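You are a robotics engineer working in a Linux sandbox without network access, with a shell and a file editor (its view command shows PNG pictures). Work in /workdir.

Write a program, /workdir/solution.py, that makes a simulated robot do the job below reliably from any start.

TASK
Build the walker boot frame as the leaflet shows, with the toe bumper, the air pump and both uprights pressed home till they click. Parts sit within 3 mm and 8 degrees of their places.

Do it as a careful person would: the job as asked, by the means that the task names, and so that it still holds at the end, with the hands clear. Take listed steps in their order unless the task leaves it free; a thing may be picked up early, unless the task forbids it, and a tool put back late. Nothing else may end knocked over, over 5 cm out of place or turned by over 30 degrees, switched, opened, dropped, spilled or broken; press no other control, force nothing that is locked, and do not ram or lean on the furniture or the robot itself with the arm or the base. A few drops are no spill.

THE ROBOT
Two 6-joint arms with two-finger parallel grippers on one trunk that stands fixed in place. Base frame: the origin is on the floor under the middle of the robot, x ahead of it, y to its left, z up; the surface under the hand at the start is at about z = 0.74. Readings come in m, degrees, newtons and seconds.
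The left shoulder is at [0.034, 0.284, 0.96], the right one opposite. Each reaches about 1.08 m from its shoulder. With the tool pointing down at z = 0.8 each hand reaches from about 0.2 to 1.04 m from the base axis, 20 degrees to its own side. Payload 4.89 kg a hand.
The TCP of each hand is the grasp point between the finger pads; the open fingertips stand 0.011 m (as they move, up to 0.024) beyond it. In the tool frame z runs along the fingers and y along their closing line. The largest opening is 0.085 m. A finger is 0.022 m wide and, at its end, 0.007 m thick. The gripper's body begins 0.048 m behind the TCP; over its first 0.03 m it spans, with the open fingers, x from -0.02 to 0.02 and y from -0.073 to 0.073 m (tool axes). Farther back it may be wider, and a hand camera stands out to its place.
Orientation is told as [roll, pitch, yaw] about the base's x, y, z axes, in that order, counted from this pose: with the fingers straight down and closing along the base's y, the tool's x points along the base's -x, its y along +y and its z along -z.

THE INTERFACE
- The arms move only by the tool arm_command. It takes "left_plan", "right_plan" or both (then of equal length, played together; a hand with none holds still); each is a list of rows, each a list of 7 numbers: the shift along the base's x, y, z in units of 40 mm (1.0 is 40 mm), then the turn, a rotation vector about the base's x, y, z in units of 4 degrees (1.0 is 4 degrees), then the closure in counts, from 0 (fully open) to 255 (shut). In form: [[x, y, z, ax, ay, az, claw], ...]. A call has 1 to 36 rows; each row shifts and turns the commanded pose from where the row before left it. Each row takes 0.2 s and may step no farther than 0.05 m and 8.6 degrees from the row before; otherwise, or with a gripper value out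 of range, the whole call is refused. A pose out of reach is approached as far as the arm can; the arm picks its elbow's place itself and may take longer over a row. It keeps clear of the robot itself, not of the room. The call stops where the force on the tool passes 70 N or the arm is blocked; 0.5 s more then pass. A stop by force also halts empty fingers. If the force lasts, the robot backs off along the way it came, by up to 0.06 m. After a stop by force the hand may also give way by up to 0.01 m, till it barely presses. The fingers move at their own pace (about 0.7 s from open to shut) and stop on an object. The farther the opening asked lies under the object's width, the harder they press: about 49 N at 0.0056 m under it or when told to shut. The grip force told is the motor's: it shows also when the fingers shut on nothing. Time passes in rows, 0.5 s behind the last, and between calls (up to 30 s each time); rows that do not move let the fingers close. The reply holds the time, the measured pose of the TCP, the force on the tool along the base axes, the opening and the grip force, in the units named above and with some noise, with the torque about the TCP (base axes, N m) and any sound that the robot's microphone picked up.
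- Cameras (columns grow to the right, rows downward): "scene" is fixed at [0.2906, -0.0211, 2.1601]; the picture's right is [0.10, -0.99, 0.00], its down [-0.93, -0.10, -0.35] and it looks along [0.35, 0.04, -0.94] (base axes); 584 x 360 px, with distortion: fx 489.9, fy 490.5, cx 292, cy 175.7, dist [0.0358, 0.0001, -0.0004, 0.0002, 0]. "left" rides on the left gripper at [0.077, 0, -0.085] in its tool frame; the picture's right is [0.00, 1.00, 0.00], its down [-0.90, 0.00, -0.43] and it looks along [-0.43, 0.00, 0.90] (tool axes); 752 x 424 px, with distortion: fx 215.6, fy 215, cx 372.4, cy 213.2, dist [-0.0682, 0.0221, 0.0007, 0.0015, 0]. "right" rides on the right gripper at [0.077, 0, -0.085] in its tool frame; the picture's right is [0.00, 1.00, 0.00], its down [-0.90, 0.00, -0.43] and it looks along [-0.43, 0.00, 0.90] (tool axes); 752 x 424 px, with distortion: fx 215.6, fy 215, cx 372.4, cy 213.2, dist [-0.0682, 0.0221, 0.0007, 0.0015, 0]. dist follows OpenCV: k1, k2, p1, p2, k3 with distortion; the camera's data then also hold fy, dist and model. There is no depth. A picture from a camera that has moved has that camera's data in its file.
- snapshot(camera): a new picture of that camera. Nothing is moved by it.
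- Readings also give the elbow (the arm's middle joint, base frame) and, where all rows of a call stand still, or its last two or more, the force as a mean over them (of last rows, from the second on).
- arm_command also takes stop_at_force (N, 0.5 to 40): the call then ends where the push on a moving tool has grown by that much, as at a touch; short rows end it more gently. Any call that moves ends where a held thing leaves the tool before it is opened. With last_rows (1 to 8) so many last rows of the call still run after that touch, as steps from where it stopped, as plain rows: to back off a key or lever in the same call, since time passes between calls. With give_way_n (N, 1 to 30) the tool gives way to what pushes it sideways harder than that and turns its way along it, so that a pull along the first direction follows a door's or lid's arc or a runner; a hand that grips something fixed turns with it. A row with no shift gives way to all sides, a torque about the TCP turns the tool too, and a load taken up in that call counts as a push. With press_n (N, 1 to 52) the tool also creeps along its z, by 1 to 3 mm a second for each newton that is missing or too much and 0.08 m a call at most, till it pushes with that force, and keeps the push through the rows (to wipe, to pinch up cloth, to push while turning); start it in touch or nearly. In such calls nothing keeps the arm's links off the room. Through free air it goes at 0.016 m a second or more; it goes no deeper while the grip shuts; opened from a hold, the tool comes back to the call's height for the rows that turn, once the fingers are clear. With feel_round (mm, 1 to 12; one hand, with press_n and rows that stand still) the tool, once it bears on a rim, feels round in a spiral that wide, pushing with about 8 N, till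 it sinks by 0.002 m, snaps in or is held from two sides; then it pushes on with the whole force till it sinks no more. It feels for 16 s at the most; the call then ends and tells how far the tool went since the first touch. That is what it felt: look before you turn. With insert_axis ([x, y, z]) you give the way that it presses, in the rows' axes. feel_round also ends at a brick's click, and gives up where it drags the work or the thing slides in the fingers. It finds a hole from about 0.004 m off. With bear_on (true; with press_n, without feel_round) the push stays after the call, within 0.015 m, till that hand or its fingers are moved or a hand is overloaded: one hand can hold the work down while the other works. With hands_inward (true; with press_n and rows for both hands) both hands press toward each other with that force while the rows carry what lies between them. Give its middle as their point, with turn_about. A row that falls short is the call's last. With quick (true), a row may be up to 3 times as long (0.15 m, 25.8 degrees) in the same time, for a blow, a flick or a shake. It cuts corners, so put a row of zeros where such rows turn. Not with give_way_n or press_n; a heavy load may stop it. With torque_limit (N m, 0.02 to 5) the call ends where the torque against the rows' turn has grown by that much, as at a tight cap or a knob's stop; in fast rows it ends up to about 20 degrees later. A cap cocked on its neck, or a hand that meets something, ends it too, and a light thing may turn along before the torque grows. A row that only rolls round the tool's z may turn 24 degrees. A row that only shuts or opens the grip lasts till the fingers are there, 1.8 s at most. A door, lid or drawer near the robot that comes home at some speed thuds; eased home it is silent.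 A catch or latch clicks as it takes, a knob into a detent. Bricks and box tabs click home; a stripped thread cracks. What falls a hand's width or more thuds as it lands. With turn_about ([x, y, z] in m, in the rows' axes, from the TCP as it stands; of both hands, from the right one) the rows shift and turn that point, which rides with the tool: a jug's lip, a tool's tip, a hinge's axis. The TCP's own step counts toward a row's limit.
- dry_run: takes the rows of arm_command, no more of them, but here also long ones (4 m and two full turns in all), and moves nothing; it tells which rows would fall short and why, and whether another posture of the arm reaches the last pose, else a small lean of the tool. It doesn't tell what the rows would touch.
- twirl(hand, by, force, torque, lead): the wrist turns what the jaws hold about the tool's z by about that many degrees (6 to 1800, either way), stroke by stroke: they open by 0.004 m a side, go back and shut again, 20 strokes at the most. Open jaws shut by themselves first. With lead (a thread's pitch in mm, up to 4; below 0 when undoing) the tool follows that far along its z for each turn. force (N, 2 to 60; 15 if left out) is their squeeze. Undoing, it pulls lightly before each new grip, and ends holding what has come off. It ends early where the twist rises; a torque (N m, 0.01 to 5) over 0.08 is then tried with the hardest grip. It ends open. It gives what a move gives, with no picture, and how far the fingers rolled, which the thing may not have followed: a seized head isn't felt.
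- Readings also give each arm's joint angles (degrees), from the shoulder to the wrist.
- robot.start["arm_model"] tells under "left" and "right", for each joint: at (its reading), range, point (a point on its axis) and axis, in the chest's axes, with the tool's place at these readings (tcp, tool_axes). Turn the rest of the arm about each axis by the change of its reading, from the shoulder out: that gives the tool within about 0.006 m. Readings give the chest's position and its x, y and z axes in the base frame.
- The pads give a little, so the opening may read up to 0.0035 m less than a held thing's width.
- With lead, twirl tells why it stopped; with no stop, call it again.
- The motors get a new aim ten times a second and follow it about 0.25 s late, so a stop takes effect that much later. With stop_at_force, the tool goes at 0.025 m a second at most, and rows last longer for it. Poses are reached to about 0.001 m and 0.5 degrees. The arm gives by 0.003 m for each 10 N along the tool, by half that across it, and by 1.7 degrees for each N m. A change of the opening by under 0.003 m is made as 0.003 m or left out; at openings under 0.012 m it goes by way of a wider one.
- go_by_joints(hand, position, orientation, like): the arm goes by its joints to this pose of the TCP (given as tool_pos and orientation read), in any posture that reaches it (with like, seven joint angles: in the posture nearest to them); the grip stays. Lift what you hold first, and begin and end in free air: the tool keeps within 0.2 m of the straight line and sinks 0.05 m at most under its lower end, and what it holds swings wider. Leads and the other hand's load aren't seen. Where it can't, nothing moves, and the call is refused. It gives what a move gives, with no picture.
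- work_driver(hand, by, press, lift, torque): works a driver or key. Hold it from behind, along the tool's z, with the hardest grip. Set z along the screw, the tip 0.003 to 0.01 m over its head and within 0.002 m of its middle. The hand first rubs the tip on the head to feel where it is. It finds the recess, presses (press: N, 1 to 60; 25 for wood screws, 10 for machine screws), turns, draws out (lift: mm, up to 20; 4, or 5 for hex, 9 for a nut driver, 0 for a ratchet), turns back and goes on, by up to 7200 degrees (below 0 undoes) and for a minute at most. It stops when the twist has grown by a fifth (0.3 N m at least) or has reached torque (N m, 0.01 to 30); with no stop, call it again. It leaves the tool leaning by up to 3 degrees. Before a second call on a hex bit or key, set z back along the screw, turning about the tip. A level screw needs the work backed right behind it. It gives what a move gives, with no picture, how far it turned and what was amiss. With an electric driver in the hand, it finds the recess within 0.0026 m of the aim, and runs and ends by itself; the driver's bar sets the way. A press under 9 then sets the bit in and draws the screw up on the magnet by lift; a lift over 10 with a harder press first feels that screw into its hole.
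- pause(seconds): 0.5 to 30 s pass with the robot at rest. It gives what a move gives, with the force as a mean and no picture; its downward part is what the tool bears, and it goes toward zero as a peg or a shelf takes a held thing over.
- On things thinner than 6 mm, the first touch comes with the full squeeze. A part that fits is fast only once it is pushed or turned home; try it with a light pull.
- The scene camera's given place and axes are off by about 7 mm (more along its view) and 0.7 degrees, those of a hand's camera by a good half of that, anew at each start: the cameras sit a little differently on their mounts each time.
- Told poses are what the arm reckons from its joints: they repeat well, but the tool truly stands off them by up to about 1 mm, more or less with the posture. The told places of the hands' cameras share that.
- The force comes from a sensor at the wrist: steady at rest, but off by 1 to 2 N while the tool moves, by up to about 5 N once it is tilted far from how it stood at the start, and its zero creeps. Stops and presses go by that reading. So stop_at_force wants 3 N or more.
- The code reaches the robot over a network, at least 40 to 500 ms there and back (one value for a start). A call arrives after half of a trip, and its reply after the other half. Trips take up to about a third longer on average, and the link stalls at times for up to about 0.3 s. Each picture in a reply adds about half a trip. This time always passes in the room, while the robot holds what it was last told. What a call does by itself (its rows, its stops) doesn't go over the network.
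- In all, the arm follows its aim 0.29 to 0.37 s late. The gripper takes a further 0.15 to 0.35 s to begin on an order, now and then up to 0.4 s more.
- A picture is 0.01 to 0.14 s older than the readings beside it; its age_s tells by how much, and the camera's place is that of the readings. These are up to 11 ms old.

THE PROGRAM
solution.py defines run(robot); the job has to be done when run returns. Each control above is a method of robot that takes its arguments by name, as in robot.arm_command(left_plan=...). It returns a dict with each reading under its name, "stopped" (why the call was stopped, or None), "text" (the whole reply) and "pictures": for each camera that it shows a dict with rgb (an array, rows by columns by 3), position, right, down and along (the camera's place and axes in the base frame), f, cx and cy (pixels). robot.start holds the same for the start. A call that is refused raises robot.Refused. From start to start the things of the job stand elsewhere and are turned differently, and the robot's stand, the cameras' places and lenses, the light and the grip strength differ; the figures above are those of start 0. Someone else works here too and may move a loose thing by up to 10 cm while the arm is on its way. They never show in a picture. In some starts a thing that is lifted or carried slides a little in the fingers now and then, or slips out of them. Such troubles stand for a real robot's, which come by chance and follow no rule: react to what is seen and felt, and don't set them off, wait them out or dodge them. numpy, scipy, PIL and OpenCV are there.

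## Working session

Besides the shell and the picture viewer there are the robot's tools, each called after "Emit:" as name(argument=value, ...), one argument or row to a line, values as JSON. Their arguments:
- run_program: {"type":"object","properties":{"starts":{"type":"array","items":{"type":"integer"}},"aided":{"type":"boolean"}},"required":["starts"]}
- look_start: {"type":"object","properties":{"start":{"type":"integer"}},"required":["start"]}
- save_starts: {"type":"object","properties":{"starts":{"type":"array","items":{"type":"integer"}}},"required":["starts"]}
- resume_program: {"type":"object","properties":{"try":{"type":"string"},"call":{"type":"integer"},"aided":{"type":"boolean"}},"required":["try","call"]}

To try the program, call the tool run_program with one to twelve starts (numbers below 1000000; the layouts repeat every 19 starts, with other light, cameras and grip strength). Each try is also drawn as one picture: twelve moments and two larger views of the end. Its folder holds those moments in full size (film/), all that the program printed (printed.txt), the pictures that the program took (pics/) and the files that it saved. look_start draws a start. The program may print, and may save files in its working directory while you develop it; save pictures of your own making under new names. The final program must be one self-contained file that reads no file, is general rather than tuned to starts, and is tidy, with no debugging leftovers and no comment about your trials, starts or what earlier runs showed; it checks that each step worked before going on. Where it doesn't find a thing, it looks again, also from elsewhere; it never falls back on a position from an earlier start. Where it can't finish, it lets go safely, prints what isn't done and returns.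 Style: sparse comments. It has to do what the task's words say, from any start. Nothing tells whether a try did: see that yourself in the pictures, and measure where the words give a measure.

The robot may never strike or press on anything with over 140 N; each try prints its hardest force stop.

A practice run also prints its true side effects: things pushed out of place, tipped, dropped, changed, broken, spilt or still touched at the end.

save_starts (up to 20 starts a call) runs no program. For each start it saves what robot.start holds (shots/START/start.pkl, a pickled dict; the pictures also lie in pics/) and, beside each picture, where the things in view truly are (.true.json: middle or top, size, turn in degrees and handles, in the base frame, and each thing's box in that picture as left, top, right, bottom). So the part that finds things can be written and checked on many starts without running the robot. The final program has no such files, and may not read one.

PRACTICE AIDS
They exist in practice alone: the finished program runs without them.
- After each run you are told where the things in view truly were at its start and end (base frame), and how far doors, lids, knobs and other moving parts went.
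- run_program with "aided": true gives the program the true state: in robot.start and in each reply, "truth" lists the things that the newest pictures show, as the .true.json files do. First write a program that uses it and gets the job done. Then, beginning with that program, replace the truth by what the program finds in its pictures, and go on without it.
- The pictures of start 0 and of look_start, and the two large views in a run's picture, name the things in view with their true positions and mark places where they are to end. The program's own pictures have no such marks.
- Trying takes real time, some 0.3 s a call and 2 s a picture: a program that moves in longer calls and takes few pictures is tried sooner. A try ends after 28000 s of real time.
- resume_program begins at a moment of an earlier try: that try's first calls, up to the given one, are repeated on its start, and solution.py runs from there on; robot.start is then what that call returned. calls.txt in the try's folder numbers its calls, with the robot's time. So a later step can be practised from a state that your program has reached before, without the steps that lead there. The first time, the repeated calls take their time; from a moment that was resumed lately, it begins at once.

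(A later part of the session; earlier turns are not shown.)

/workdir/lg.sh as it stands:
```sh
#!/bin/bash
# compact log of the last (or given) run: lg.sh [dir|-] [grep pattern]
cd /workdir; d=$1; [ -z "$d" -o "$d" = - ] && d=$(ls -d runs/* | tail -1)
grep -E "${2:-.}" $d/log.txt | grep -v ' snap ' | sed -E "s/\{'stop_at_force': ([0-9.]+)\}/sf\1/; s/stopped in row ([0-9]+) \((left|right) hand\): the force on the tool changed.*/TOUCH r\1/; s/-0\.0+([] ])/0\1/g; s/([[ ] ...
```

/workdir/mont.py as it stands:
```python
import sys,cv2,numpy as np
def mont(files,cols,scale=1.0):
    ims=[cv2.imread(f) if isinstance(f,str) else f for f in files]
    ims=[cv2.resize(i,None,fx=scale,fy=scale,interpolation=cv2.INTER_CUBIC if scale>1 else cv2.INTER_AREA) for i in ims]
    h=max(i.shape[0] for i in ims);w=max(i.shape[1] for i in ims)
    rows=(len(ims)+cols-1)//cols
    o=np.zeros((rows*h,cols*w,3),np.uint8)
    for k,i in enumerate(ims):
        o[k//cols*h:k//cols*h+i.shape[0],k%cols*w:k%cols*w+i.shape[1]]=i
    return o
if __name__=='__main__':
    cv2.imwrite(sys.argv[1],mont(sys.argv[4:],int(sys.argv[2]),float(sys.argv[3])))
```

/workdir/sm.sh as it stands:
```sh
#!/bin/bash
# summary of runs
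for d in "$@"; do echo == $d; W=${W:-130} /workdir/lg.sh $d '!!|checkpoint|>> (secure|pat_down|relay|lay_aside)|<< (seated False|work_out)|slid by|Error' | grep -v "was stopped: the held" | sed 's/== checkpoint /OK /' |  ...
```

```bash
cd /workdir && for s in 1015 1016 1017 1021; do N=45 W=120 ./sm.sh 036_start$s | grep -v "OK "; done; cat harness.py | head -90
```

```text
== 036_start1015
== 036_start1016
== 036_start1017
== 036_start1021
"""Dev harness: logs calls and fits, checkpoints the job for resume_program."""
import os, sys, pickle, time, glob, traceback
import numpy as np
import lib
from lib import *
np.set_printoptions(precision=2, suppress=True, linewidth=200)
LOG=None; REC=[]; CALLS=[0]; JOB=[None]; PIC=[0]
def log(*a):
    print(*a,file=LOG,flush=True)
def f(v,n=1): return '['+' '.join(f'{x:.{n}f}' for x in np.ravel(v))+']'
def pp(P): return f(P[:3,3])+f(Rotation.from_matrix(P[:3,:3]).as_euler('xyz',degrees=True))
def short(t):
    if not t: return ''
    return 'TOUCH' if 'changed by as much' in t else 'LEFT-TOOL' if 'left the tool' in t else t
def oth(r,h):
    F=r[('right' if h=='left' else 'left')+'_force']
    return 'other'+f(F,0) if norm(F)>7 else ''
class Spy:
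    def __init__(s,r): s.r=r; s.start=r.start; s.Refused=r.Refused; s.truth={}
    def note(s,T,cam,pic):
        j=JOB[0]; held=[a for a in j.arms if a.held]
        for t in T:
            c=np.array(t['centre'])*1000; L=s.truth.setdefault(t['name'],[])
            n=2 if any(k in t['name'] for k in('guide','upright')) else 1
            k=min(range(len(L)),key=lambda i:norm(L[i][0]-c)) if L else None
            if k is None or (len(L)<n and norm(L[k][0]-c)>3): L.append((c,t['yaw'],t['tilt'])); continue
            h=[a for a in held if norm(carry(a.tool@a.held.grip,a.held.shape.middle)-c)<45 and a.held.name.split()[-2 if a.held.name.split()[-1] in('wedge','guide') else -1] in t['name']]
            if h:
                a=h[0]; log(f'   truth held {t["name"]} in tool {f(carry(inv(a.tool),c))} mine {f(carry(a.held.grip,a.held.shape.middle))} yaw{t["yaw"]} tilt{t["tilt"]}')
            elif norm(L[k][0]-c)>2.5: log(f'   truth MOVED {t["name"]} {f(L[k][0],0)}{L[k][1]:.0f}/{L[k][2]:.0f} -> {f(c,0)}{t["yaw"]:.0f}/{t["tilt"]:.0f}')
            else: continue
            L[k]=(c,t['yaw'],t['tilt'])
    def __getattr__(s,name):
        fn=getattr(s.r,name)
        def call(**k):
            CALLS[0]+=1
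            r=fn(**k)
            if name=='snapshot':
                PIC[0]+=1
                for p in r['pictures'].values(): p['n']=CALLS[0]
                log(f'#{CALLS[0]} snap {k["camera"]}')
                if r.get('truth'): s.note(r['truth'],k['camera'],r['pictures'][k['camera']])
                return r
            o={a:b for a,b in k.items() if 'plan' not in a}
            for h in('left','right'):
                if h+'_plan' in k or name=='pause':
                    R=np.array(k.get(h+'_plan',[[0]*7]))
                    extra={a:b for a,b in r.items() if a not in s.start and 'mean' not in a and a!='truth' and 'allow' not in a and 'stopped in' not in a and 'so far' not in a}
                    log(f'#{CALLS[0]} t{r["t"]:.1f} {h[0].upper()} n{len(R)} {f(R[:,:3].sum(0)*40)}{f(R[:,3:6].sum(0)*4,0)} c{int(R[-1,6])} {o or ""} -> {f(np.array(r[h+"_tool_pos"])*1000)} F{f(r[h+"_force"])} T{f(r[h+"_torque"],2)} w{r[h+"_grip_width"]*1000:.1f} g{r[h+"_grasp_force"]:.1f} {short(r["stopped"])} {extra or ""} {oth(r,h)}')
            return r
        return call
_adjust=lib.adjust
def name_of(shape):
    j=JOB[0]
    for p in (j.parts if j else []):
        if p.shape is shape: return p.name
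    return 'insole%.2f'%(shape.size[1]/92) if shape.colour=='navy' else '?'
def spy_adjust(fits,views,*a,**k):
    r=_adjust(fits,views,*a,**k)
    caller=sys._getframe(1).f_code.co_name
    if caller not in('find','<listcomp>','<genexpr>','follow'): record(caller.replace('check_',''),[fits],views)
    return r
def record(caller,fits,views):
    if 1:
        for t in fits:
            log(f'   fit[{caller}] {name_of(t.shape)} v{[v.picture.get("n") for v in views]} sup{t.support:.2f} n{t.seen} tinge{views[-1].tinge(t.shape,t.drawn(t.change),t.blockers):.2f} d{f(t.change,2)} {pp(t.pose)}')
            for v in views:
                REC.append(dict(n=v.picture.get('n'),name=name_of(t.shape),pose=t.drawn(t.change),rigid=t.pose,squash=t.squash,first=t.first,spread=t.spread,pivot=t.pivot,blockers=t.blockers,errors=v.lens.errors.copy(),tints=list(v.lens.tints[-9:]),fingers=v.fingers,caller=caller,meta={a:b for a,b in v.picture.items() if a!='rgb'}))
lib.adjust=spy_adjust
_follow=lib.follow
def spy_follow(fit,view):
    r=_follow(fit,view); record(sys._getframe(1).f_code.co_name.replace('check_',''),[fit],[view])
    if r is not fit: record('SLID',[r],[view]); log('   slid by',f(stride(inv(view.tool)@fit.first@inv(fit.first)@fit.pivot,inv(view.tool)@r.pose@inv(fit.first)@fit.pivot)))
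    return r
lib.follow=spy_follow
lib.print=lambda *a: (log('!!',*a),print(*a))
_find=lib.Scene.find
def spy_find(self,part,views,*a,**k):
    ok=_find(self,part,views,*a,**k)
    log(f'   find {part.name} v{[v.picture.get("n") for v in views]} {pp(part.pose) if ok else None}')
    return ok
lib.Scene.find=spy_find
def spy(name,show=lambda r:r):
    fn=getattr(lib.Job,name,None)
    if fn is None: return
    def w(self,*a,**k):
        t=time.process_time(); tag=' '.join(x.name if hasattr(x,'name') else pp(x.tool) if isinstance(x,Hold) else '' for x in a)
        log('>>',name,tag); r=fn(self,*a,**k)
        if show: log('<<',name,show(r))
        return rgrep: 036_start1015/log.txt: No such file or directory
grep: 036_start1016/log.txt: No such file or directory
grep: 036_start1017/log.txt: No such file or directory
grep: 036_start1021/log.txt: No such file or directory
```

```bash
cd /workdir && for s in 1014 1018 1019 1022; do N=45 W=120 ./sm.sh runs/036_start$s | grep -v "^OK \(stock\|shell\|insole\|green\|yellow\|red\)"; done
```

```text
== runs/036_start1014
!! Trouble: the insole does not lie as it seemed.
<< work_out [716.1 -11.4 757.5][0 0 -93.1] sup0.89 n1100
 slid by [-0.2 0.1 24.0 0 0.1 0]
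!! Trouble: the insole is not in the fingers.
<< seated False
<< work_out [716.7 -12.7 757.6][0 0.1 -93.3] sup0.92 n855
!! Trouble: the red wedge is not in the fingers.
<< work_out [691.2 485.3 739.5][0 0.1 -56.4] sup0.97 n593
OK pump call 248
OK bumper call 284
OK far upright call 311
OK near upright call 339
OK far wide guide call 367
OK near wide guide call 394
>> relay far narrow guide 
!! Trouble: the right arm was stopped: stopped in row 14 (right hand): the held thing left the tool; the commanded pose 
<< work_out [799.0 -157.4 751.0][-85.3 6.3 41.3] sup0.78 n559
>> relay far narrow guide 
!! Trouble: the far narrow guide does not go on.
>> lay_aside left
!! Trouble: the far narrow guide does not go on.
>> lay_aside left
!! Trouble: there is no place for the far narrow guide.
>> lay_aside left
!! Trouble: there is no place for the far narrow guide.
>> lay_aside left
!! Trouble: there is no place for the far narrow guide.
>> lay_aside left
!! Trouble: there is no place for the far narrow guide.
!! STOPPED the far narrow guide could not be put in its place
>> lay_aside left
== runs/036_start1018
!! Trouble: the insole does not lie as it seemed.
<< work_out [731.8 31.3 757.4][0 0 -86.9] sup0.92 n1101
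 slid by [-7.5 -0.3 21.8 0 10.6 -0.2]
!! Trouble: the insole sits badly in the fingers.
>> lay_aside left
!! Trouble: the insole is not in the fingers.
<< work_out [893.5 168.6 810.7][179.2 7.6 -83.1] sup0.28 n896
<< work_out [877.5 164.5 817.8][-178.9 9.9 -77.8] sup0.80 n876
>> relay insole 
!! Trouble: there is no way to take the insole.
<< seated False
<< work_out [874.8 166.5 810.4][1.0 9.9 -77.4] sup0.71 n1092
!! Trouble: the insole is not in the fingers.
<< seated False
<< work_out [874.7 167.4 810.5][1.0 10.0 -77.1] sup0.70 n1102
!! Trouble: the insole does not lie as it seemed.
<< seated False
<< work_out [874.7 166.8 810.4][1.2 9.9 -76.9] sup0.73 n1100
OK pump call 328
OK bumper call 362
OK far upright call 389
OK near upright call 421
>> relay far wide guide 
OK far wide guide call 461
OK near wide guide call 490
>> relay far narrow guide 
OK far narrow guide call 528
>> relay near narrow guide 
!! Trouble: the left arm was stopped: stopped in row 12 (left hand): the held thing left the tool; the commanded pose is
<< seated False
<< work_out [699.5 74.0 756.3][90.5 -0.3 169.8] sup0.82 n438
>> relay near narrow guide 
!! Trouble: the shell is not where it was.
>> lay_aside left
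 slid by [-3.0 5.1 -1.5 -0.3 -0.1 0.2]
!! Trouble: the near narrow guide does not go on.
>> lay_aside left
!! Trouble: the shell is not where it was.
>> lay_aside left
== runs/036_start1019
OK pump call 174
OK bumper call 205
OK far upright call 232
!! Trouble: the left arm was stopped: stopped in row 10 (left hand): the held thing left the tool; the commanded pose is
<< work_out [757.6 63.5 760.8][0 0.1 86.6] sup0.75 n902
 slid by [-15.3 -0.6 16.8 1.0 -1.7 -0.5]
!! Trouble: the left arm was stopped: stopped in row 1 (left hand): the held thing left the tool; the commanded pose is 
<< work_out [760.2 64.7 762.7][-172.5 0.1 87.7] sup0.78 n853
!! Trouble: the near upright does not go on.
>> lay_aside left
OK near upright call 362
OK far wide guide call 386
OK near wide guide call 411
>> relay far narrow guide 
OK far narrow guide call 449
>> relay near narrow guide 
!! Trouble: the left arm was stopped: stopped in row 9 (left hand): the held thing left the tool; the commanded pose is 
<< work_out [715.9 41.8 782.5][26.3 -89.8 -145.7] sup0.77 n419
!! Trouble: the left arm was stopped: stopped in row 8 (left hand): the held thing left the tool; the commanded pose is 
<< work_out [769.3 119.5 757.1][100.8 8.3 58.4] sup0.78 n491
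>> relay near narrow guide 
!! Trouble: the left arm finds no free way.
<< work_out [792.3 104.3 752.1][78.8 -8.7 -121.6] sup0.77 n502
>> relay near narrow guide 
!! Trouble: the left arm finds no free way.
<< work_out [769.3 119.4 757.6][101.5 8.6 58.5] sup0.76 n503
>> relay near narrow guide 
!! Trouble: the left arm finds no free way.
>> lay_aside left
!! Trouble: the near narrow guide does not go on.
>> lay_aside left
!! Trouble: the left arm was stopped: stopped in row 13 (left hand): the held thing left the tool; the commanded pose is
!! STOPPED the near narrow guide could not be put in its place
>> lay_aside left
== runs/036_start1022
OK pump call 177
OK bumper call 214
OK far upright call 242
OK near upright call 275
OK far wide guide call 299
OK near wide guide call 326
>> relay far narrow guide 
OK far narrow guide call 364
>> relay near narrow guide 
 slid by [3.0 -3.2 2.3 -4.8 -2.2 3.3]
!! Trouble: the near narrow guide does not go home.
>> secure near upright 
OK near narrow guide call 428
>> relay far tip 
OK far tip call 466
>> relay near tip 
!! Trouble: the left arm was stopped: stopped in row 13 (left hand): the held thing left the tool; the commanded pose is
<< seated False
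<< work_out [796.2 95.6 732.7][0 0.0 109.4] sup0.55 n243
>> relay near tip 
 slid by [-10.4 1.1 7.4 0 25.8 0]
!! Trouble: the near tip is not where it was.
<< work_out [715.5 35.9 750.6][38.9 -7.6 -92.0] sup0.55 n253
>> relay near tip 
!! Trouble: the near tip is not in the fingers.
<< work_out [716.1 31.9 752.0][-40.1 11.6 88.0] sup0.49 n254
<< work_out [608.3 176.8 709.9][0 0.0 -92.7] sup0.22 n227
<< work_out [606.5 181.8 726.4][0 0 89.0] sup0.25 n247
<< work_out [716.1 31.8 751.4][-39.3 7.1 89.9] sup0.53 n245
>> relay near tip 
!! Trouble: the near tip is not in the fingers.
<< work_out [716.1 28.6 752.2][-38.0 -1.2 94.0] sup0.64 n244
>> relay near tip 
!! Trouble: the near tip is not in the fingers.
<< work_out [717.6 28.8 748.8][-41.2 0.3 93.3] sup0.60 n244
>> relay near tip 
!! Trouble: the near tip is not in the fingers.
<< work_out [717.6 28.2 749.4][-41.0 1.2 93.6] sup0.60 n243
>> relay near tip 
```

```bash
cd /workdir && for s in 1015 1016 1017 1021; do N=45 W=120 ./sm.sh runs/036_start$s | grep -v "OK "; done; cat sec.sh lg.sh
```

```text
== runs/036_start1015
 slid by [-0.7 0.1 23.9 0 -0.1 -0.4]
!! Trouble: the insole is not in the fingers.
<< seated False
<< work_out [711.4 10.5 757.9][0.1 0 -89.1] sup0.90 n809
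 slid by [-14.5 0 15.1 0.7 -2.8 -0.7]
!! Trouble: the left arm was stopped: stopped in row 1 (left hand): the held thing left the tool; the commanded pose is 
<< work_out [751.0 84.9 760.8][0 0 91.2] sup0.85 n834
>> relay far wide guide 
!! Trouble: the far wide guide does not go home.
!! Trouble: the left arm was stopped: stopped in row 16 (left hand): the held thing left the tool; the commanded pose is
<< work_out [748.6 60.7 735.3][29.1 29.7 96.0] sup0.30 n646
<< work_out [833.1 99.3 762.1][32.2 -9.6 109.8] sup0.36 n238
<< work_out [852.7 97.1 735.3][-32.2 20.5 83.7] sup0.45 n128
<< work_out [738.5 65.4 753.7][84.3 0.4 103.9] sup0.72 n476
>> relay near wide guide 
>> relay far narrow guide 
>> relay near narrow guide 
>> relay far tip 
>> relay near tip 
== runs/036_start1016
!! Trouble: the left arm was stopped: stopped in row 10 (left hand): the held thing left the tool; the commanded pose is
<< work_out [676.0 71.0 760.4][0 0.0 91.0] sup0.82 n933
>> relay far wide guide 
!! Trouble: the left arm was stopped: stopped in row 10 (left hand): the held thing left the tool; the commanded pose is
<< work_out [671.2 -285.1 778.1][114.2 83.9 -4.2] sup0.31 n391
<< work_out [916.5 -79.5 762.7][45.7 20.5 173.6] sup0.43 n234
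<< work_out [663.8 -282.1 767.6][162.6 -88.5 -74.6] sup0.56 n330
>> relay far narrow guide 
>> secure near upright 
>> relay far tip 
>> relay near tip 
>> secure near upright 
== runs/036_start1017
!! Trouble: the yellow wedge is not where it was.
<< work_out [1000.9 468.9 739.0][-0.1 0.1 -44.3] sup0.90 n676
>> relay yellow wedge 
>> relay far narrow guide 
>> relay far tip 
!! Trouble: the far tip does not go home.
>> relay near tip 
== runs/036_start1021
!! Trouble: the green wedge is not where it was.
<< work_out [826.1 509.1 738.9][0 -0.1 -77.9] sup0.97 n788
>> relay far narrow guide 
>> relay far tip 
>> relay near tip 
sec () 
{ 
    awk -v a="checkpoint $2" -v b="checkpoint $3" '$0~a{f=1} f{print} $0~b{if(f)exit}' runs/$1/log.txt > /tmp/lx/log.txt;
    W=${W:-170} ./lg.sh /tmp/lx "${4:-.}"
}
#!/bin/bash
# compact log of the last (or given) run: lg.sh [dir|-] [grep pattern]
cd /workdir; d=$1; [ -z "$d" -o "$d" = - ] && d=$(ls -d runs/* | tail -1)
grep -E "${2:-.}" $d/log.txt | grep -v ' snap ' | sed -E "s/\{'stop_at_force': ([0-9.]+)\}/sf\1/; s/stopped in row ([0-9]+) \((left|right) hand\): the force on the tool changed.*/TOUCH r\1/; s/-0\.0+([] ])/0\1/g; s/([[ ])0\.0+([] ])/\10\2/g; s/\[-?0 -?0 -?0\]//g; s/, 'insert_axis': \[0, 0, -1\]//; s/ T\[[^]]*\]//; s/ +/ /g" | cut -c1-${W:-210}
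```

```bash
cd /workdir && . sec.sh; W=200 sec 036_start1014 'near wide' 'zzzz' | grep -v "fit\[\(refit\|work_out\|<gen\)" | grep -v "^ find" | head -120
```

```text
== checkpoint near wide guide call 394
>> fit_part far narrow guide
>> relay far narrow guide 
>> pick right far narrow guide [-4.1 0 29.5][180.0 15.0 180.0] 
#395 t657.5 L n12 [-257.0 321.2 68.8][31 33 74] c171 -> [559.8 481.4 1000.0] F[0.4 -0.3 0.3] w27.9 g0.1 
#396 t661.1 R n14 [57.7 -369.4 -311.2][-17 16 48] c171 -> [823.3 -294.1 819.9] F[-0.7 -0.6 0.6] w27.5 g0.0 
 truth MOVED wide strap guide [945 138 884]-78/0 -> [825 113 884]-78/0
 truth MOVED wide strap guide [825 113 884]-78/0 -> [945 138 884]-78/0
 truth MOVED boot upright [826 114 893]-78/0 -> [945 139 893]-78/0
 truth MOVED boot upright [945 139 893]-78/0 -> [826 114 893]-78/0
#398 t663.8 R n1 [0.3 -0.4 -38.2] c171 sf5 -> [823.6 -294.7 781.8] F[-0.8 0.1 0.7] w27.5 g0.0 
 truth MOVED wide strap guide [945 138 884]-78/0 -> [825 113 884]-78/0
 truth MOVED wide strap guide [825 113 884]-78/0 -> [945 138 884]-78/0
 truth MOVED boot upright [826 114 893]-78/0 -> [945 139 893]-78/0
 truth MOVED boot upright [945 139 893]-78/0 -> [826 114 893]-78/0
#400 t665.4 R n1 [0.2 -0.3 -12.7] c171 sf5 -> [824.3 -295.2 768.0] F[-0.6 -0.2 0.8] w27.5 g0.0 
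#401 t667.2 R n3 [0 0.0 0] c231 -> [824.1 -295.1 769.2] F[-0.8 -0.3 0.9] w16.0 g32.2 
#402 t668.2 R n1 [0 0.0 25.0] c231 -> [823.4 -295.1 793.5] F[-0.9 -0.4 -0.1] w16.0 g32.0 
 truth MOVED wide strap guide [945 138 884]-78/0 -> [825 113 884]-78/0
 truth held narrow strap guide in tool [0.8 -1.5 15.5] mine [-0.5 0 15.0] yaw-99.0 tilt0
 truth MOVED wide strap guide [825 113 884]-78/0 -> [945 138 884]-78/0
 truth MOVED boot upright [826 114 893]-78/0 -> [945 139 893]-78/0
 truth MOVED boot upright [945 139 893]-78/0 -> [826 114 893]-78/0
 fit[grip] far narrow guide v[403] sup0.74 n90 tinge0.68 d[0.62 0.12 1.22 -0.05 -0.07 0.03 -0.02] [824.3 -289.5 763.6][0.1 0 80.9]
>> put_down right 
#404 t672.0 R n26 [-105.3 326.5 9.0][-35 3 -167] c231 -> [791.0 -127.3 824.5] F[-0.3 0.1 -0.3] w7.1 g0.1 LEFT-TOOL 
!! Trouble: the right arm was stopped: stopped in row 14 (right hand): the held thing left the tool; the commanded pose is now the measured one.
>> recover 
#405 t673.0 R n1 [0 0.0 30.0] c231 -> [791.1 -127.4 854.0] F[-0.4 0.4 -0.6] w7.1 g0.1 
 truth MOVED wide strap guide [945 138 884]-78/0 -> [825 113 884]-78/0
 truth MOVED narrow strap guide [825 -291 778]-99/0 -> [790 -148 752]-139/96
 truth MOVED wide strap guide [825 113 884]-78/0 -> [945 138 884]-78/0
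 truth MOVED boot upright [826 114 893]-78/0 -> [945 139 893]-78/0
 truth MOVED boot upright [945 139 893]-78/0 -> [826 114 893]-78/0
#407 t675.3 R n3 [0 0.0 0] c171 -> [791.0 -127.4 854.5] F[-0.7 0.3 -0.1] w28.6 g0.1 
>> check_shell 
#408 t679.8 R n14 [-230.9 -353.6 145.4][0 -3 5] c171 -> [560.3 -480.2 999.6] F[0 0.4 -0.4] w27.9 g0.1 
#409 t684.2 L n14 [204.6 -400.8 -99.8][-0 -40 -3] c75 -> [764.3 80.7 901.1] F[-0.1 0 2.0] w59.8 g0.1 
 truth MOVED wide strap guide [945 138 884]-78/0 -> [825 113 884]-78/0
 truth MOVED wide strap guide [825 113 884]-78/0 -> [945 138 884]-78/0
 truth MOVED boot upright [826 114 893]-78/0 -> [945 139 893]-78/0
 truth MOVED boot upright [945 139 893]-78/0 -> [826 114 893]-78/0
>> retrieve far narrow guide
>> search far narrow guide 
#411 t689.0 L n14 [-204.4 399.8 98.9][-0 40 3] c75 -> [561.1 479.4 999.7] F[-0.1 0.1 0.6] w59.8 g0.0 
#412 t693.3 R n13 [232.9 352.9 -53.3] c75 -> [792.9 -128.7 947.3] F[-0.3 0.5 -0.5] w59.8 g0.2 
 truth MOVED wide strap guide [945 138 884]-78/0 -> [825 113 884]-78/0
 truth MOVED wide strap guide [825 113 884]-78/0 -> [945 138 884]-78/0
 truth MOVED boot upright [826 114 893]-78/0 -> [945 139 893]-78/0
 truth MOVED boot upright [945 139 893]-78/0 -> [826 114 893]-78/0
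 fit[refresh] far narrow guide v[413] sup0.73 n124 tinge0.99 d[0.47 -0.18 -0.40 -0.01 -0.07 0.39 0] [876.6 -335.7 739.6][-0.1 0 73.9]
#414 t695.7 R n3 [12.3 -31.4 -83.2] c75 -> [804.6 -160.3 863.0] F[-0.3 0.3 0.2] w59.8 g0.0 
 truth MOVED wide strap guide [945 138 884]-78/0 -> [825 113 884]-78/0
 truth MOVED wide strap guide [825 113 884]-78/0 -> [945 138 884]-78/0
 truth MOVED boot upright [826 114 893]-78/0 -> [945 139 893]-78/0
 truth MOVED boot upright [945 139 893]-78/0 -> [826 114 893]-78/0
#416 t698.5 R n4 [-53.9 0.4 2.1][-0 -30 0] c75 -> [751.7 -158.2 864.9] F[0 1.4 1.0] w59.8 g0.0 
 truth MOVED wide strap guide [945 138 884]-78/0 -> [825 113 884]-78/0
 truth MOVED wide strap guide [825 113 884]-78/0 -> [945 138 884]-78/0
 truth MOVED boot upright [826 114 893]-78/0 -> [945 139 893]-78/0
 truth MOVED boot upright [945 139 893]-78/0 -> [826 114 893]-78/0
#418 t701.5 R n9 [11.2 -22.4 1.0][3 2 60] c75 -> [762.9 -181.0 866.8] F[-1.0 0.2 1.1] w60.5 g0.0 
 truth MOVED wide strap guide [945 138 884]-78/0 -> [825 113 884]-78/0
 truth MOVED wide strap guide [825 113 884]-78/0 -> [945 138 884]-78/0
 truth MOVED boot upright [826 114 893]-78/0 -> [945 139 893]-78/0
 truth MOVED boot upright [945 139 893]-78/0 -> [826 114 893]-78/0
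#420 t704.5 R n9 [23.5 0.2 -0.8][0 3 60] c75 -> [786.5 -180.6 866.0] F[-1.2 -0.9 -0.1] w60.5 g0.2 
 truth MOVED wide strap guide [945 138 884]-78/0 -> [825 113 884]-78/0
 truth MOVED wide strap guide [825 113 884]-78/0 -> [945 138 884]-78/0
 truth MOVED boot upright [826 114 893]-78/0 -> [945 139 893]-78/0
 truth MOVED boot upright [945 139 893]-78/0 -> [826 114 893]-78/0
>> work_out far narrow guide 
<< work_out [799.0 -157.4 751.0][-85.3 6.3 41.3] sup0.78 n559
>> fit_part far narrow guide
>> relay far narrow guide 
>> pick left far narrow guide [0 15.3 22.8][180.0 60.0 90.0] 
#422 t711.3 R n17 [-226.5 -300.6 134.2][-38 13 -115] c75 -> [560.4 -482.2 999.5] F[-0.4 0.2 -0.5] w59.8 g0.1 
#423 t717.8 L n28 [229.0 -615.4 -181.9][-43 8 126] c13 -> [789.5 -136.1 817.4] F[-0.2 -0.8 1.1] w80.9 g0.0 
 truth MOVED wide strap guide [945 138 884]-78/0 -> [825 113 884]-78/0
 truth MOVED wide strap guide [825 113 884]-78/0 -> [945 138 884]-78/0
 truth MOVED boot upright [826 114 893]-78/0 -> [945 139 893]-78/0
 truth MOVED boot upright [945 139 893]-78/0 -> [826 114 893]-78/0
#425 t720.5 L n1 [-2.0 -4.5 -37.4] c13 sf5 -> [787.3 -140.5 780.1] F[1.2 -0.3 1.9] w80.9 g0.2 
 truth MOVED wide strap guide [945 138 884]-78/0 -> [825 113 884]-78/0
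 truth MOVED wide strap guide [825 113 884]-78/0 -> [945 138 884]-78/0
 truth MOVED boot upright [826 114 893]-78/0 -> [945 139 893]-78/0
 truth MOVED boot upright [945 139 893]-78/0 -> [826 114 893]-78/0
#427 t722.2 L n1 [-0.7 -1.1 -12.2] c13 sf5 -> [787.0 -141.2 768.2] F[-0.1 0.1 3.3] w81.3 g0.1 
#428 t724.8 L n3 [0 0.0 0] c73 -> [787.0 -141.5 771.6] F[-0.3 -0.6 8.1] w69.4 g41.7 
#429 t725.7 L n1 [0 0.0 25.0] c73 -> [786.5 -141.4 791.7] F[0.4 -1.4 0.3] w69.4 g40.7 
 truth MOVED wide strap guide [945 138 884]-78/0 -> [825 113 884]-78/0
 truth held narrow strap guide in tool [0.7 0 20.1] mine [-0.1 0 18.1] yaw-138.0 tilt95
 truth MOVED wide strap guide [825 113 884]-78/0 -> [945 138 884]-78/0
 truth MOVED boot upright [826 114 893]-78/0 -> [945 139 893]-78/0
 truth MOVED boot upright [945 139 893]-78/0 -> [826 114 893]-78/0
 fit[grip] far narrow guide v[430] sup0.88 n64 tinge0.92 d[-0.01 0 3.47 0.14 0.63 -0.32 0] [800.8 -161.0 772.5][85.7 -6.3 -138.4]
>> put_down left 
#431 t732.4 L n27 [-87.4 171.0 4.3][95 -75 -88] c73 -> [699.9 29.2 797.5] F[-0.4 -1.5 2.9] w69.4 g40.5 
 truth MOVED wide strap guide [945 138 884]-78/0 -> [825 113 884]-78/0
 truth held narrow strap guide in tool [0.4 0.4 21.3] mine [0 0 21.5] yaw90.0 tilt179
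 truth MOVED wide strap guide [825 113 884]-78/0 -> [945 138 884]-78/0
 truth MOVED boot upright [826 114 893]-78/0 -> [945 139 893]-78/0
 truth MOVED boot upright [945 139 893]-78/0 -> [826 114 893]-78/0
 fit[grip] far narrow guide v[432] sup0.85 n64 tinge0.86 d[-0.48 0.01 0.83 0.11 0.21 -0.16 0.01] [719.7 28.7 772.9][0.1 0.1 90.4]
#433 t733.8 L n1 [-1.1 0.2 -5.3] c73 sf5 -> [698.7 29.8 791.7] F[-0.8 -1.9 2.1] w69.4 g41.5 
#434 t735.7 L n1 [0 -0.2 -22.8] c73 sf3.5 -> [698.7 29.6 771.9] F[-0.6 -1.3 3.2] w69.4 g40.9 TOUCH 
#435 t737.7 L n3 [0 0.0 0] c13 -> [698.7 29.5 771.9] F[-0.7 -1.5 3.4] w80.9 g0.1 
#436 t738.9 L n2 [0 0.0 45.0] c13 -> [698.6 29.8 816.6] F[-0.7 -1.8 2.2] w80.9 g0.1 
>> pick left far narrow guide [-17.7 0 28.3][180.0 40.0 180.0] 
#437 t743.7 L n20 [20.0 -17.9 9.1][-5 32 87] c171 -> [718.8 11.8 825.7] F[-0.9 0.9 1.2] w27.9 g0.2 
 truth MOVED wide strap guide [945 138 884]-78/0 -> [825 113 884]-78/0
 truth MOVED narrow strap guide [719 29 788]90/179 -> [717 30 762]90/180
 truth MOVED wide strap guide [825 113 884]-78/0 -> [945 138 884]-78/0
 truth MOVED boot upright [826 114 893]-78/0 -> [945 139 893]-78/0
 truth MOVED boot upright [945 139 893]-78/0 -> [826 114 893]-78/0
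#439 t746.4 L n1 [-1.7 0.2 -37.8] c171 sf5 -> [717.2 11.7 788.2] F[-0.9 0.2 0.7] w27.9 g0.0 
 truth MOVED wide strap guide [945 138 884]-78/0 -> [825 113 884]-78/0
 truth MOVED wide strap guide [825 113 884]-78/0 -> [945 138 884]-78/0
 truth MOVED boot upright [826 114 893]-78/0 -> [945 139 893]-78/0
 truth MOVED boot upright [945 139 893]-78/0 -> [826 114 893]-78/0
```

```bash
cd /workdir && sed -i "s/| grep -v ' snap ' |/| grep -v ' snap ' | grep -Ev 'MOVED.* (88[345]|89[234]|94[89]|950|99[567])\\\\].*->.* (88[345]|89[234]|94[89]|950|99[567])\\\\]' |/" lg.sh && cat lg.sh | tail -1 | cut -c1-250; . sec.sh; W=170 sec 036_start1014 'near wide' 'zzzz' | grep -v "fit\[\(refit\|work_out\|<gen\)" | grep -v "^ find" | awk '/^#439/{f=1} f' | head -120
```

```text
grep -E "${2:-.}" $d/log.txt | grep -v ' snap ' | grep -Ev 'MOVED.* (88[345]|89[234]|94[89]|950|99[567])\].*->.* (88[345]|89[234]|94[89]|950|99[567])\]' | sed -E "s/\{'stop_at_force': ([0-9.]+)\}/sf\1/; s/stopped in row ([0-9]+) \((left|right) hand\)
#439 t746.4 L n1 [-1.7 0.2 -37.8] c171 sf5 -> [717.2 11.7 788.2] F[-0.9 0.2 0.7] w27.9 g0.0 
#441 t748.0 L n1 [0 -0.2 -12.4] c171 sf5 -> [716.8 12.0 775.7] F[-0.6 0.4 0.9] w27.9 g0.1 
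#442 t750.0 L n3 [0 0.0 0] c231 -> [716.7 11.8 775.8] F[0.5 -0.1 1.4] w16.0 g30.1 
#443 t751.0 L n1 [0 0.0 25.0] c231 -> [716.7 12.3 800.8] F[-0.1 0.8 -0.1] w16.0 g30.6 
 truth held narrow strap guide in tool [-4.7 0.1 22.4] mine [-4.1 0 22.2] yaw89.0 tilt180
 fit[grip] far narrow guide v[444] sup0.97 n36 tinge0.36 d[-0.45 0.02 -0.29 0.01 -1.47 0.10 0.01] [717.2 29.8 773.3][-0.2 -1.6 89.2]
#445 t759.7 L n36 [137.2 117.3 336.6][-79 14 -118] c231 -> [853.8 129.4 1137.7] F[0.3 -0.7 -0.1] w16.0 g30.0 
#446 t762.3 L n9 [94.8 28.3 -79.9][-11 -24 -26] c231 -> [948.5 156.8 1057.6] F[0.4 -0.5 -0.4] w16.0 g29.7 
>> aim left far narrow guide
#447 t763.2 L n1 [0.1 1.1 -0.1] c231 sf8 -> [948.9 158.0 1057.2] F[0.2 -0.6 -0.1] w16.0 g30.1 
 truth held narrow strap guide in tool [-4.2 -0.4 21.5] mine [-4.8 0 21.8] yaw-78.0 tilt178
 fit[grip] far narrow guide v[448] sup0.93 n36 tinge0.60 d[-0.06 -0.01 1.02 0 1.21 0.03 0.01] [952.5 140.1 1028.8][-0.7 1.3 -77.9]
#449 t765.1 L n1 [-2.4 -0.1 -16.2][-1 -1 -0] c231 sf8 -> [946.5 158.2 1040.7] F[0.1 -0.7 0.5] w16.0 g29.7 
 truth held narrow strap guide in tool [-3.7 -0.1 21.7] mine [-4.6 0 22.9] yaw-78.0 tilt180
 fit[grip] far narrow guide v[450] sup0.90 n36 tinge0.62 d[-0.11 -0.04 0.14 -0.01 -0.04 0.04 0.01] [949.7 139.8 1012.5][-0.2 0.1 -78.5]
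>> aim_from_aside left far narrow guide
#451 t770.3 R n20 [311.4 571.2 118.3][11 -42 33] c75 -> [872.5 89.5 1118.2] F[-0.6 0.9 2.2] w60.5 g0.1 
 truth held narrow strap guide in tool [-4.2 0.4 22.0] mine [-4.7 0 23.0] yaw-78.0 tilt180
 fit[fit_post] far upright v[452] sup0.80 n105 tinge0.11 d[-2.44 3.28 1.27 0 0.00 -0.08 0] [948.3 142.4 782.6][110.0 -89.9 -98.4]
 fit[aim_from_aside] far narrow guide v[452] sup0.72 n82 tinge0.81 d[-3.29 0.01 -2.50 0 0.62 0 0] [948.0 142.2 1014.0][-0.2 0.9 -78.5]
 fit[fit_post] far upright v[450] sup0.47 n94 tinge-0.98 d[0 0 -1.19 0 -0.02 0 0] [951.5 139.4 785.1][145.0 -89.9 -133.5]
>> slide_in left far narrow guide 
#453 t772.1 L n1 [1.3 0.3 -13.9][-1 -0 0] c231 sf3.5 -> [948.0 158.6 1028.0] F[0.4 -1.3 2.1] w16.0 g30.1 
#454 t773.2 L n1 [-0.1 -0.1 -12.4] c231 sf3.5 -> [947.9 158.8 1028.0] F[0.3 -0.5 2.1] w16.0 g30.1 TOUCH 
#455 t774.2 L n1 [-0.7 -0.6 -0.8] c231 sf3.5 -> [947.3 158.3 1028.0] F[1.2 -0.2 3.3] w16.0 g29.9 
#456 t775.4 L n1 [-0.1 0 -12.4] c231 sf3.5 -> [947.2 158.3 1028.0] F[1.5 -0.5 1.4] w16.0 g29.4 TOUCH 
#457 t776.4 L n1 [1.5 0.3 -0.8] c231 sf3.5 -> [948.3 158.5 1027.9] F[0 -2.0 2.5] w16.0 g30.0 
#458 t777.5 L n1 [0.2 0 -12.3] c231 sf3.5 -> [948.2 158.9 1027.9] F[1.0 -0.3 1.8] w16.0 g30.1 TOUCH 
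#459 t778.5 L n1 [-1.7 -0.8 -0.7] c231 sf3.5 -> [947.5 158.0 1028.0] F[1.7 -0.2 2.9] w16.0 g30.3 
#460 t779.7 L n1 [-0.5 0.1 -12.4] c231 sf3.5 -> [947.1 157.7 1028.0] F[1.4 -1.1 1.4] w16.0 g29.9 TOUCH 
#461 t780.7 L n1 [2.0 0.9 -0.8] c231 sf3.5 -> [948.7 158.2 1028.2] F[-0.5 -0.5 3.3] w16.0 g29.2 
#462 t781.9 L n1 [0.2 0.2 -12.5] c231 sf3.5 -> [948.8 158.6 1028.2] F[0.5 -0.4 1.5] w16.0 g29.8 TOUCH 
#463 t783.1 L n1 [-2.6 -0.6 -1.0] c231 sf3.5 -> [947.3 157.9 1028.1] F[0.7 -0.9 1.6] w16.0 g29.9 TOUCH 
#464 t784.2 L n1 [-1.1 0.2 -12.9] c231 sf3.5 -> [947.3 158.2 1028.1] F[1.2 -0.6 2.1] w16.0 g30.1 TOUCH 
#465 t785.2 L n1 [-1.1 -0.2 -0.9] c231 sf3.5 -> [947.3 158.1 1028.1] F[0.3 -2.0 3.2] w16.0 g29.9 
#466 t786.5 L n1 [-0.5 0 -12.4] c231 sf3.5 -> [947.2 158.4 1028.1] F[-0.3 -1.2 2.3] w16.0 g29.5 TOUCH 
#467 t787.6 L n1 [-1.0 -0.4 -0.9] c231 sf3.5 -> [945.8 157.8 1028.1] F[1.9 -0.6 2.8] w16.0 g29.8 
#468 t788.7 L n1 [0.2 0.1 -12.4] c231 sf3.5 -> [945.6 157.9 1028.1] F[1.1 0 1.7] w16.0 g29.6 TOUCH 
#469 t789.7 L n1 [0.7 0.2 -0.9] c231 sf3.5 -> [946.3 157.9 1027.9] F[0.1 -0.5 3.2] w16.0 g30.4 
#470 t790.9 L n1 [0 0.1 -12.3] c231 sf3.5 -> [946.1 158.1 1027.9] F[1.5 -0.7 2.2] w16.0 g29.3 TOUCH 
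#471 t792.1 L n1 [3.5 0.6 -0.7] c231 sf3.5 -> [949.3 158.3 1028.2] F[0.7 -1.2 1.9] w16.0 g29.6 TOUCH 
#472 t793.3 L n1 [0.3 0.5 -13.0] c231 sf3.5 -> [949.1 158.4 1028.2] F[0.3 -1.0 2.0] w16.0 g30.2 TOUCH 
#473 t794.3 L n1 [0.7 0.4 -1.0] c231 sf3.5 -> [949.1 158.4 1028.2] F[0.8 -1.3 3.8] w16.0 g30.1 
#474 t795.4 L n1 [0.3 0.2 -12.4] c231 sf3.5 -> [949.0 158.7 1028.2] F[0 0.0 2.5] w16.0 g30.1 TOUCH 
#475 t796.4 L n1 [0.8 0.1 -1.0] c231 sf3.5 -> [949.7 159.0 1027.9] F[-0.6 -2.1 3.4] w16.0 g29.8 
#476 t797.6 L n1 [0.1 -0.1 -12.3] c231 sf3.5 -> [949.7 159.3 1027.9] F[-0.3 0.1 1.9] w16.0 g29.9 TOUCH 
#477 t798.9 L n1 [-1.1 -3.4 -0.7] c231 sf3.5 -> [949.3 156.6 1027.9] F[0.8 -1.9 1.9] w16.0 g30.4 TOUCH 
#478 t800.0 L n1 [-0.7 -0.7 -12.7] c231 sf3.5 -> [949.1 156.7 1027.9] F[0.6 -0.9 1.6] w16.0 g30.2 TOUCH 
#479 t801.0 L n1 [-0.6 -0.8 -0.7] c231 sf3.5 -> [948.6 156.2 1028.1] F[1.3 -0.4 2.0] w16.0 g29.6 
#480 t802.2 L n1 [-0.1 -0.1 -12.4] c231 sf3.5 -> [948.4 156.4 1028.1] F[0.4 -0.2 2.4] w16.0 g30.2 TOUCH 
#481 t803.5 L n1 [2.3 2.6 -0.9] c231 sf3.5 -> [949.7 157.1 1028.1] F[1.1 -1.2 0.9] w16.0 g30.0 TOUCH 
#482 t804.7 L n1 [1.0 1.9 -12.9] c231 sf3.5 -> [949.4 157.0 1028.1] F[0.7 -1.3 1.1] w16.0 g29.9 TOUCH 
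#483 t806.2 L n1 [1.3 2.0 -0.9] c231 sf3.5 -> [950.8 159.1 1028.1] F[0.5 -1.7 1.7] w16.0 g29.8 TOUCH 
#484 t807.4 L n1 [-0.1 -0.1 -12.9][0 -1 -0] c231 sf3.5 -> [950.6 159.1 1028.1] F[0 -1.5 1.7] w16.0 g30.1 TOUCH 
#485 t808.4 L n1 [0 0.0 1.1] c231 -> [950.4 158.7 1028.8] F[0.4 -2.1 0.8] w16.0 g30.2 
!! Trouble: the far narrow guide does not go on.
>> recover 
#486 t809.4 L n1 [0 0.0 30.0] c231 -> [950.5 158.5 1057.9] F[1.0 -0.7 0.3] w16.0 g29.8 
#487 t810.5 R n1 [0 0.0 30.0] c75 -> [871.9 89.6 1148.2] F[-0.7 1.1 2.5] w60.5 g0.0 
 truth held narrow strap guide in tool [-3.9 0.4 22.6] mine [-7.8 0 20.6] yaw-78.0 tilt179
>> lay_aside left
>> put_down left 
#489 t815.8 R n20 [-311.5 -570.9 -148.3][-11 42 -33] c75 -> [560.3 -481.6 999.5] F[0.1 -0.2 -0.1] w59.8 g0.2 
#490 t820.0 L n17 [-232.0 -109.7 -261.4][0 -0 -12] c231 -> [718.3 48.8 797.6] F[0.2 -0.8 1.0] w16.0 g30.0 
 truth held narrow strap guide in tool [-4.2 -0.3 21.4] mine [-7.8 0 20.6] yaw-90.0 tilt180
 fit[grip] far narrow guide v[491] sup0.65 n36 tinge0.50 d[0.07 0.08 -0.42 0.08 3.32 -0.13 0.02] [718.2 30.0 772.8][-0.4 3.4 -90.0]
#492 t821.5 L n1 [0.3 0.2 -6.2][-3 -0 0] c231 sf5 -> [719.0 49.0 791.8] F[1.0 -1.0 0.2] w16.0 g30.3 
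#493 t823.2 L n1 [-0.2 0 -23.2] c231 sf3.5 -> [718.8 48.8 776.9] F[0.5 -1.3 0.9] w16.0 g30.2 TOUCH 
#494 t825.0 L n3 [0 0.0 0] c171 -> [718.8 48.8 776.9] F[0.6 -1.2 0.8] w27.9 g0.0 
#495 t826.1 L n2 [0 0.0 45.0] c171 -> [718.7 48.9 822.5] F[1.2 -0.8 -0.4] w27.9 g0.1 
>> check_shell 
#496 t830.6 L n18 [51.3 32.9 77.6][13 -10 89] c75 -> [769.8 82.1 900.0] F[0.2 -1.3 2.4] w59.8 g0.1 
>> fit_part far narrow guide
>> pick left far narrow guide [-17.7 0 28.3][180.0 40.0 180.0] 
#498 t834.8 L n15 [-51.1 -35.1 -68.5][-9 12 -89] c171 -> [718.6 46.7 831.0] F[1.0 -0.9 0.1] w27.9 g0.1 
#500 t837.6 L n2 [-0.1 2.3 -43.0][-0 0 -1] c171 sf5 -> [719.4 49.2 788.1] F[0 -1.0 0.8] w27.9 g0.0 
#502 t839.2 L n1 [-0.2 0.1 -12.4] c171 sf5 -> [719.3 49.0 775.5] F[0.7 -1.0 0.2] w27.9 g0.1 
#503 t841.2 L n3 [0 0.0 0] c231 -> [719.4 49.2 775.5] F[-0.3 -0.5 0.5] w16.0 g29.1 
#504 t842.2 L n1 [0 0.0 25.0] c231 -> [719.3 49.2 800.4] F[0.6 -1.0 0] w16.0 g29.2 
 truth held narrow strap guide in tool [-4.6 0.1 21.5] mine [-4.3 0 22.1] yaw-90.0 tilt180
 fit[grip] far narrow guide v[505] sup0.88 n36 tinge0.37 d[-0.23 0 -0.41 -0.06 0.43 0.08 0] [719.2 31.2 772.7][-0.3 0.3 -90.5]
#506 t846.9 L n17 [230.2 110.0 256.1][-0 1 13] c231 -> [949.4 158.5 1056.8] F[0.5 -0.9 -0.1] w16.0 g28.7 
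>> aim left far narrow guide
#507 t847.8 L n1 [0.1 0.7 -0.3] c231 sf8 -> [949.6 158.8 1056.5] F[0.9 -1.3 0.6] w16.0 g28.9 
 truth held narrow strap guide in tool [-5.0 -0.3 20.9] mine [-4.5 0 21.8] yaw-78.0 tilt179
 fit[grip] far narrow guide v[508] sup0.91 n36 tinge0.63 d[-0.62 0.04 1.37 -0.04 -0.52 0.05 0.02] [952.9 139.5 1028.6][-1.2 -0.8 -77.7]
#509 t849.9 L n1 [-3.1 -0.6 -14.9][1 -1 -1] c231 sf8 -> [945.4 158.4 1041.8] F[0.6 -1.3 0.4] w16.0 g29.3 
 truth held narrow strap guide in tool [-3.7 1.4 21.4] mine [-5.2 0 23.1] yaw-78.0 tilt180
 fit[grip] far narrow guide v[510] sup0.93 n36 tinge0.61 d[-0.29 -0.02 0.38 0.02 -0.13 -0.08 0.02] [949.9 139.6 1013.3][0 -0.1 -78.2]
>> aim_from_aside left far narrow guide
#511 t855.3 R n20 [311.7 571.1 117.7][11 -42 33] c75 -> [872.4 89.8 1117.2] F[-0.5 1.0 2.2] w59.8 g0.1 
 truth held narrow strap guide in tool [-5.4 -0.2 22.4] mine [-5.5 0 23.5] yaw-78.0 tilt180
 fit[fit_post] far upright v[512] sup0.85 n105 tinge0.17 d[-2.18 2.55 2.10 0 0.00 -0.01 0] [947.6 141.6 782.9][130.8 -89.9 -119.2]
 fit[aim_from_aside] far narrow guide v[512] sup0.68 n83 tinge0.77 d[-3.15 0.01 -2.98 0 0.99 0 0] [947.9 142.3 1015.0][0 0.9 -78.2]
 fit[fit_post] far upright v[510] sup0.53 n96 tinge-0.99 d[0 0 -1.33 0 -0.14 0 0] [952.0 139.8 785.1][171.3 -89.8 -159.7]
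>> slide_in left far narrow guide 
#513 t857.2 L n1 [0.3 -0.3 -14.3][-1 -0 -0] c231 sf3.5 -> [946.1 158.6 1027.7] F[-0.1 -0.9 1.1] w16.0 g28.7 
#514 t858.4 L n1 [0.3 0.1 -12.2] c231 sf3.5 -> [946.0 158.6 1027.7] F[0.4 -1.3 1.0] w16.0 g29.0 TOUCH 
#515 t859.4 L n1 [0.8 0.2 -0.4] c231 sf3.5 -> [947.1 159.0 1027.6] F[-0.1 -1.9 1.5] w16.0 g29.0 
#516 t860.5 L n1 [-0.1 -0.1 -12.1] c231 sf3.5 -> [947.0 159.1 1027.6] F[0.4 -1.2 2.0] w16.0 g29.3 TOUCH 
#517 t861.5 L n1 [0.8 -0.1 -0.3] c231 sf3.5 -> [947.9 158.5 1027.5] F[-0.6 0.3 1.4] w16.0 g29.5 
#518 t862.6 L n1 [0 0.2 -12.1] c231 sf3.5 -> [947.8 158.7 1027.5] F[-0.3 0.1 2.4] w16.0 g29.4 TOUCH 
#519 t863.6 L n1 [-1.2 0 -0.2] c231 sf3.5 -> [947.1 159.0 1027.6] F[0.5 -0.4 -0.1] w16.0 g29.0 
#520 t864.8 L n1 [-0.2 -0.1 -12.1] c231 sf3.5 -> [946.9 159.1 1027.6] F[0.7 -0.6 1.5] w16.0 g29.3 TOUCH 
#521 t865.8 L n1 [-1.7 -0.7 -0.3] c231 sf3.5 -> [944.6 158.0 1027.4] F[1.0 -1.0 0.8] w16.0 g29.2 
#522 t867.0 L n1 [0.3 0.2 -12.0] c231 sf3.5 -> [944.5 158.0 1027.4] F[1.0 -1.0 1.7] w16.0 g29.0 TOUCH 
#523 t868.0 L n1 [0.8 0.4 -0.1] c231 sf3.5 -> [946.2 158.5 1027.6] F[1.3 -1.2 1.2] w16.0 g29.2 
#524 t869.1 L n1 [-0.4 0 -12.1] c231 sf3.5 -> [946.1 158.6 1027.6] F[0.6 -0.4 1.3] w16.0 g28.8 TOUCH 
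#525 t870.1 L n1 [-0.8 -0.2 -0.3] c231 sf3.5 -> [945.2 158.7 1027.4] F[0.8 -1.0 1.0] w16.0 g29.2 
#526 t871.2 L n1 [0.1 -0.1 -12.0] c231 sf3.5 -> [944.8 158.5 1027.4] F[0.4 -1.0 1.0] w16.0 g28.6 TOUCH 
#527 t872.2 L n1 [3.7 0.6 -0.1] c231 sf3.5 -> [948.4 158.9 1027.9] F[-0.4 -1.3 0.2] w16.0 g28.8 
#528 t873.4 L n1 [0.1 0.1 -12.3] c231 sf3.5 -> [948.4 158.9 1027.7] F[0 -0.3 1.6] w16.0 g28.7 TOUCH 
#529 t874.4 L n1 [-3.0 -0.4 -0.4] c231 sf3.5 -> [945.3 158.6 1027.6] F[0.4 -0.8 1.1] w16.0 g29.0 
#530 t875.5 L n1 [0.1 0 -12.1] c231 sf3.5 -> [945.2 158.5 1027.6] F[-0.4 -0.7 1.9] w16.0 g29.0 TOUCH 
#531 t876.7 L n1 [4.0 0.8 -0.3] c231 sf3.5 -> [950.1 159.4 1027.9] F[-0.5 -1.7 0.4] w16.0 g28.4 
#532 t877.9 L n1 [-0.4 -0.1 -12.3] c231 sf3.5 -> [949.8 159.4 1027.7] F[-0.4 -0.9 1.3] w16.0 g28.3 TOUCH 
#533 t878.9 L n1 [-0.7 -0.2 -0.4] c231 sf3.5 -> [949.3 158.9 1027.6] F[-0.6 -0.3 1.1] w16.0 g29.2 
#534 t880.0 L n1 [-0.1 0.2 -12.1] c231 sf3.5 -> [949.2 159.0 1027.6] F[-1.2 -0.6 1.4] w16.0 g28.7 TOUCH 
#535 t881.1 L n1 [-1.8 -2.9 -0.3] c231 sf3.5 -> [947.5 155.9 1027.6] F[0.7 -0.9 0.7] w16.0 g29.6 
#536 t882.2 L n1 [0 0.1 -12.1] c231 sf3.5 -> [947.4 156.2 1027.6] F[0.1 -0.6 1.7] w16.0 g29.0 TOUCH 
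```

```bash
cd /workdir && python fv.py runs/036_start1014 460 3 452::raw 452 450 512 ; ls runs/036_start1014 | head -20
```

```text
calls.txt
crash.pkl
film
film.png
fits.pkl
log.txt
pics
printed.txt
solution.pyTraceback (most recent call last):
  File "/workdir/fv.py", line 29, in <module>
    d=rundir(sys.argv[1]); files,REC=load(d); ims=[]
  File "/workdir/fv.py", line 8, in rundir
    def rundir(a): return sorted(glob.glob('/workdir/runs/*'))[-1] if a=='-' else glob.glob('/workdir/runs/'+a+('*' if '_' not in a else ''))[0]
                                                                                  ~~~~~~~~~~~~~~~~~~~~~~~~~~~~~~~~~~~~~~~~~~~~~~~~~~~~~~~~~~~^^^
IndexError: list index out of range
```

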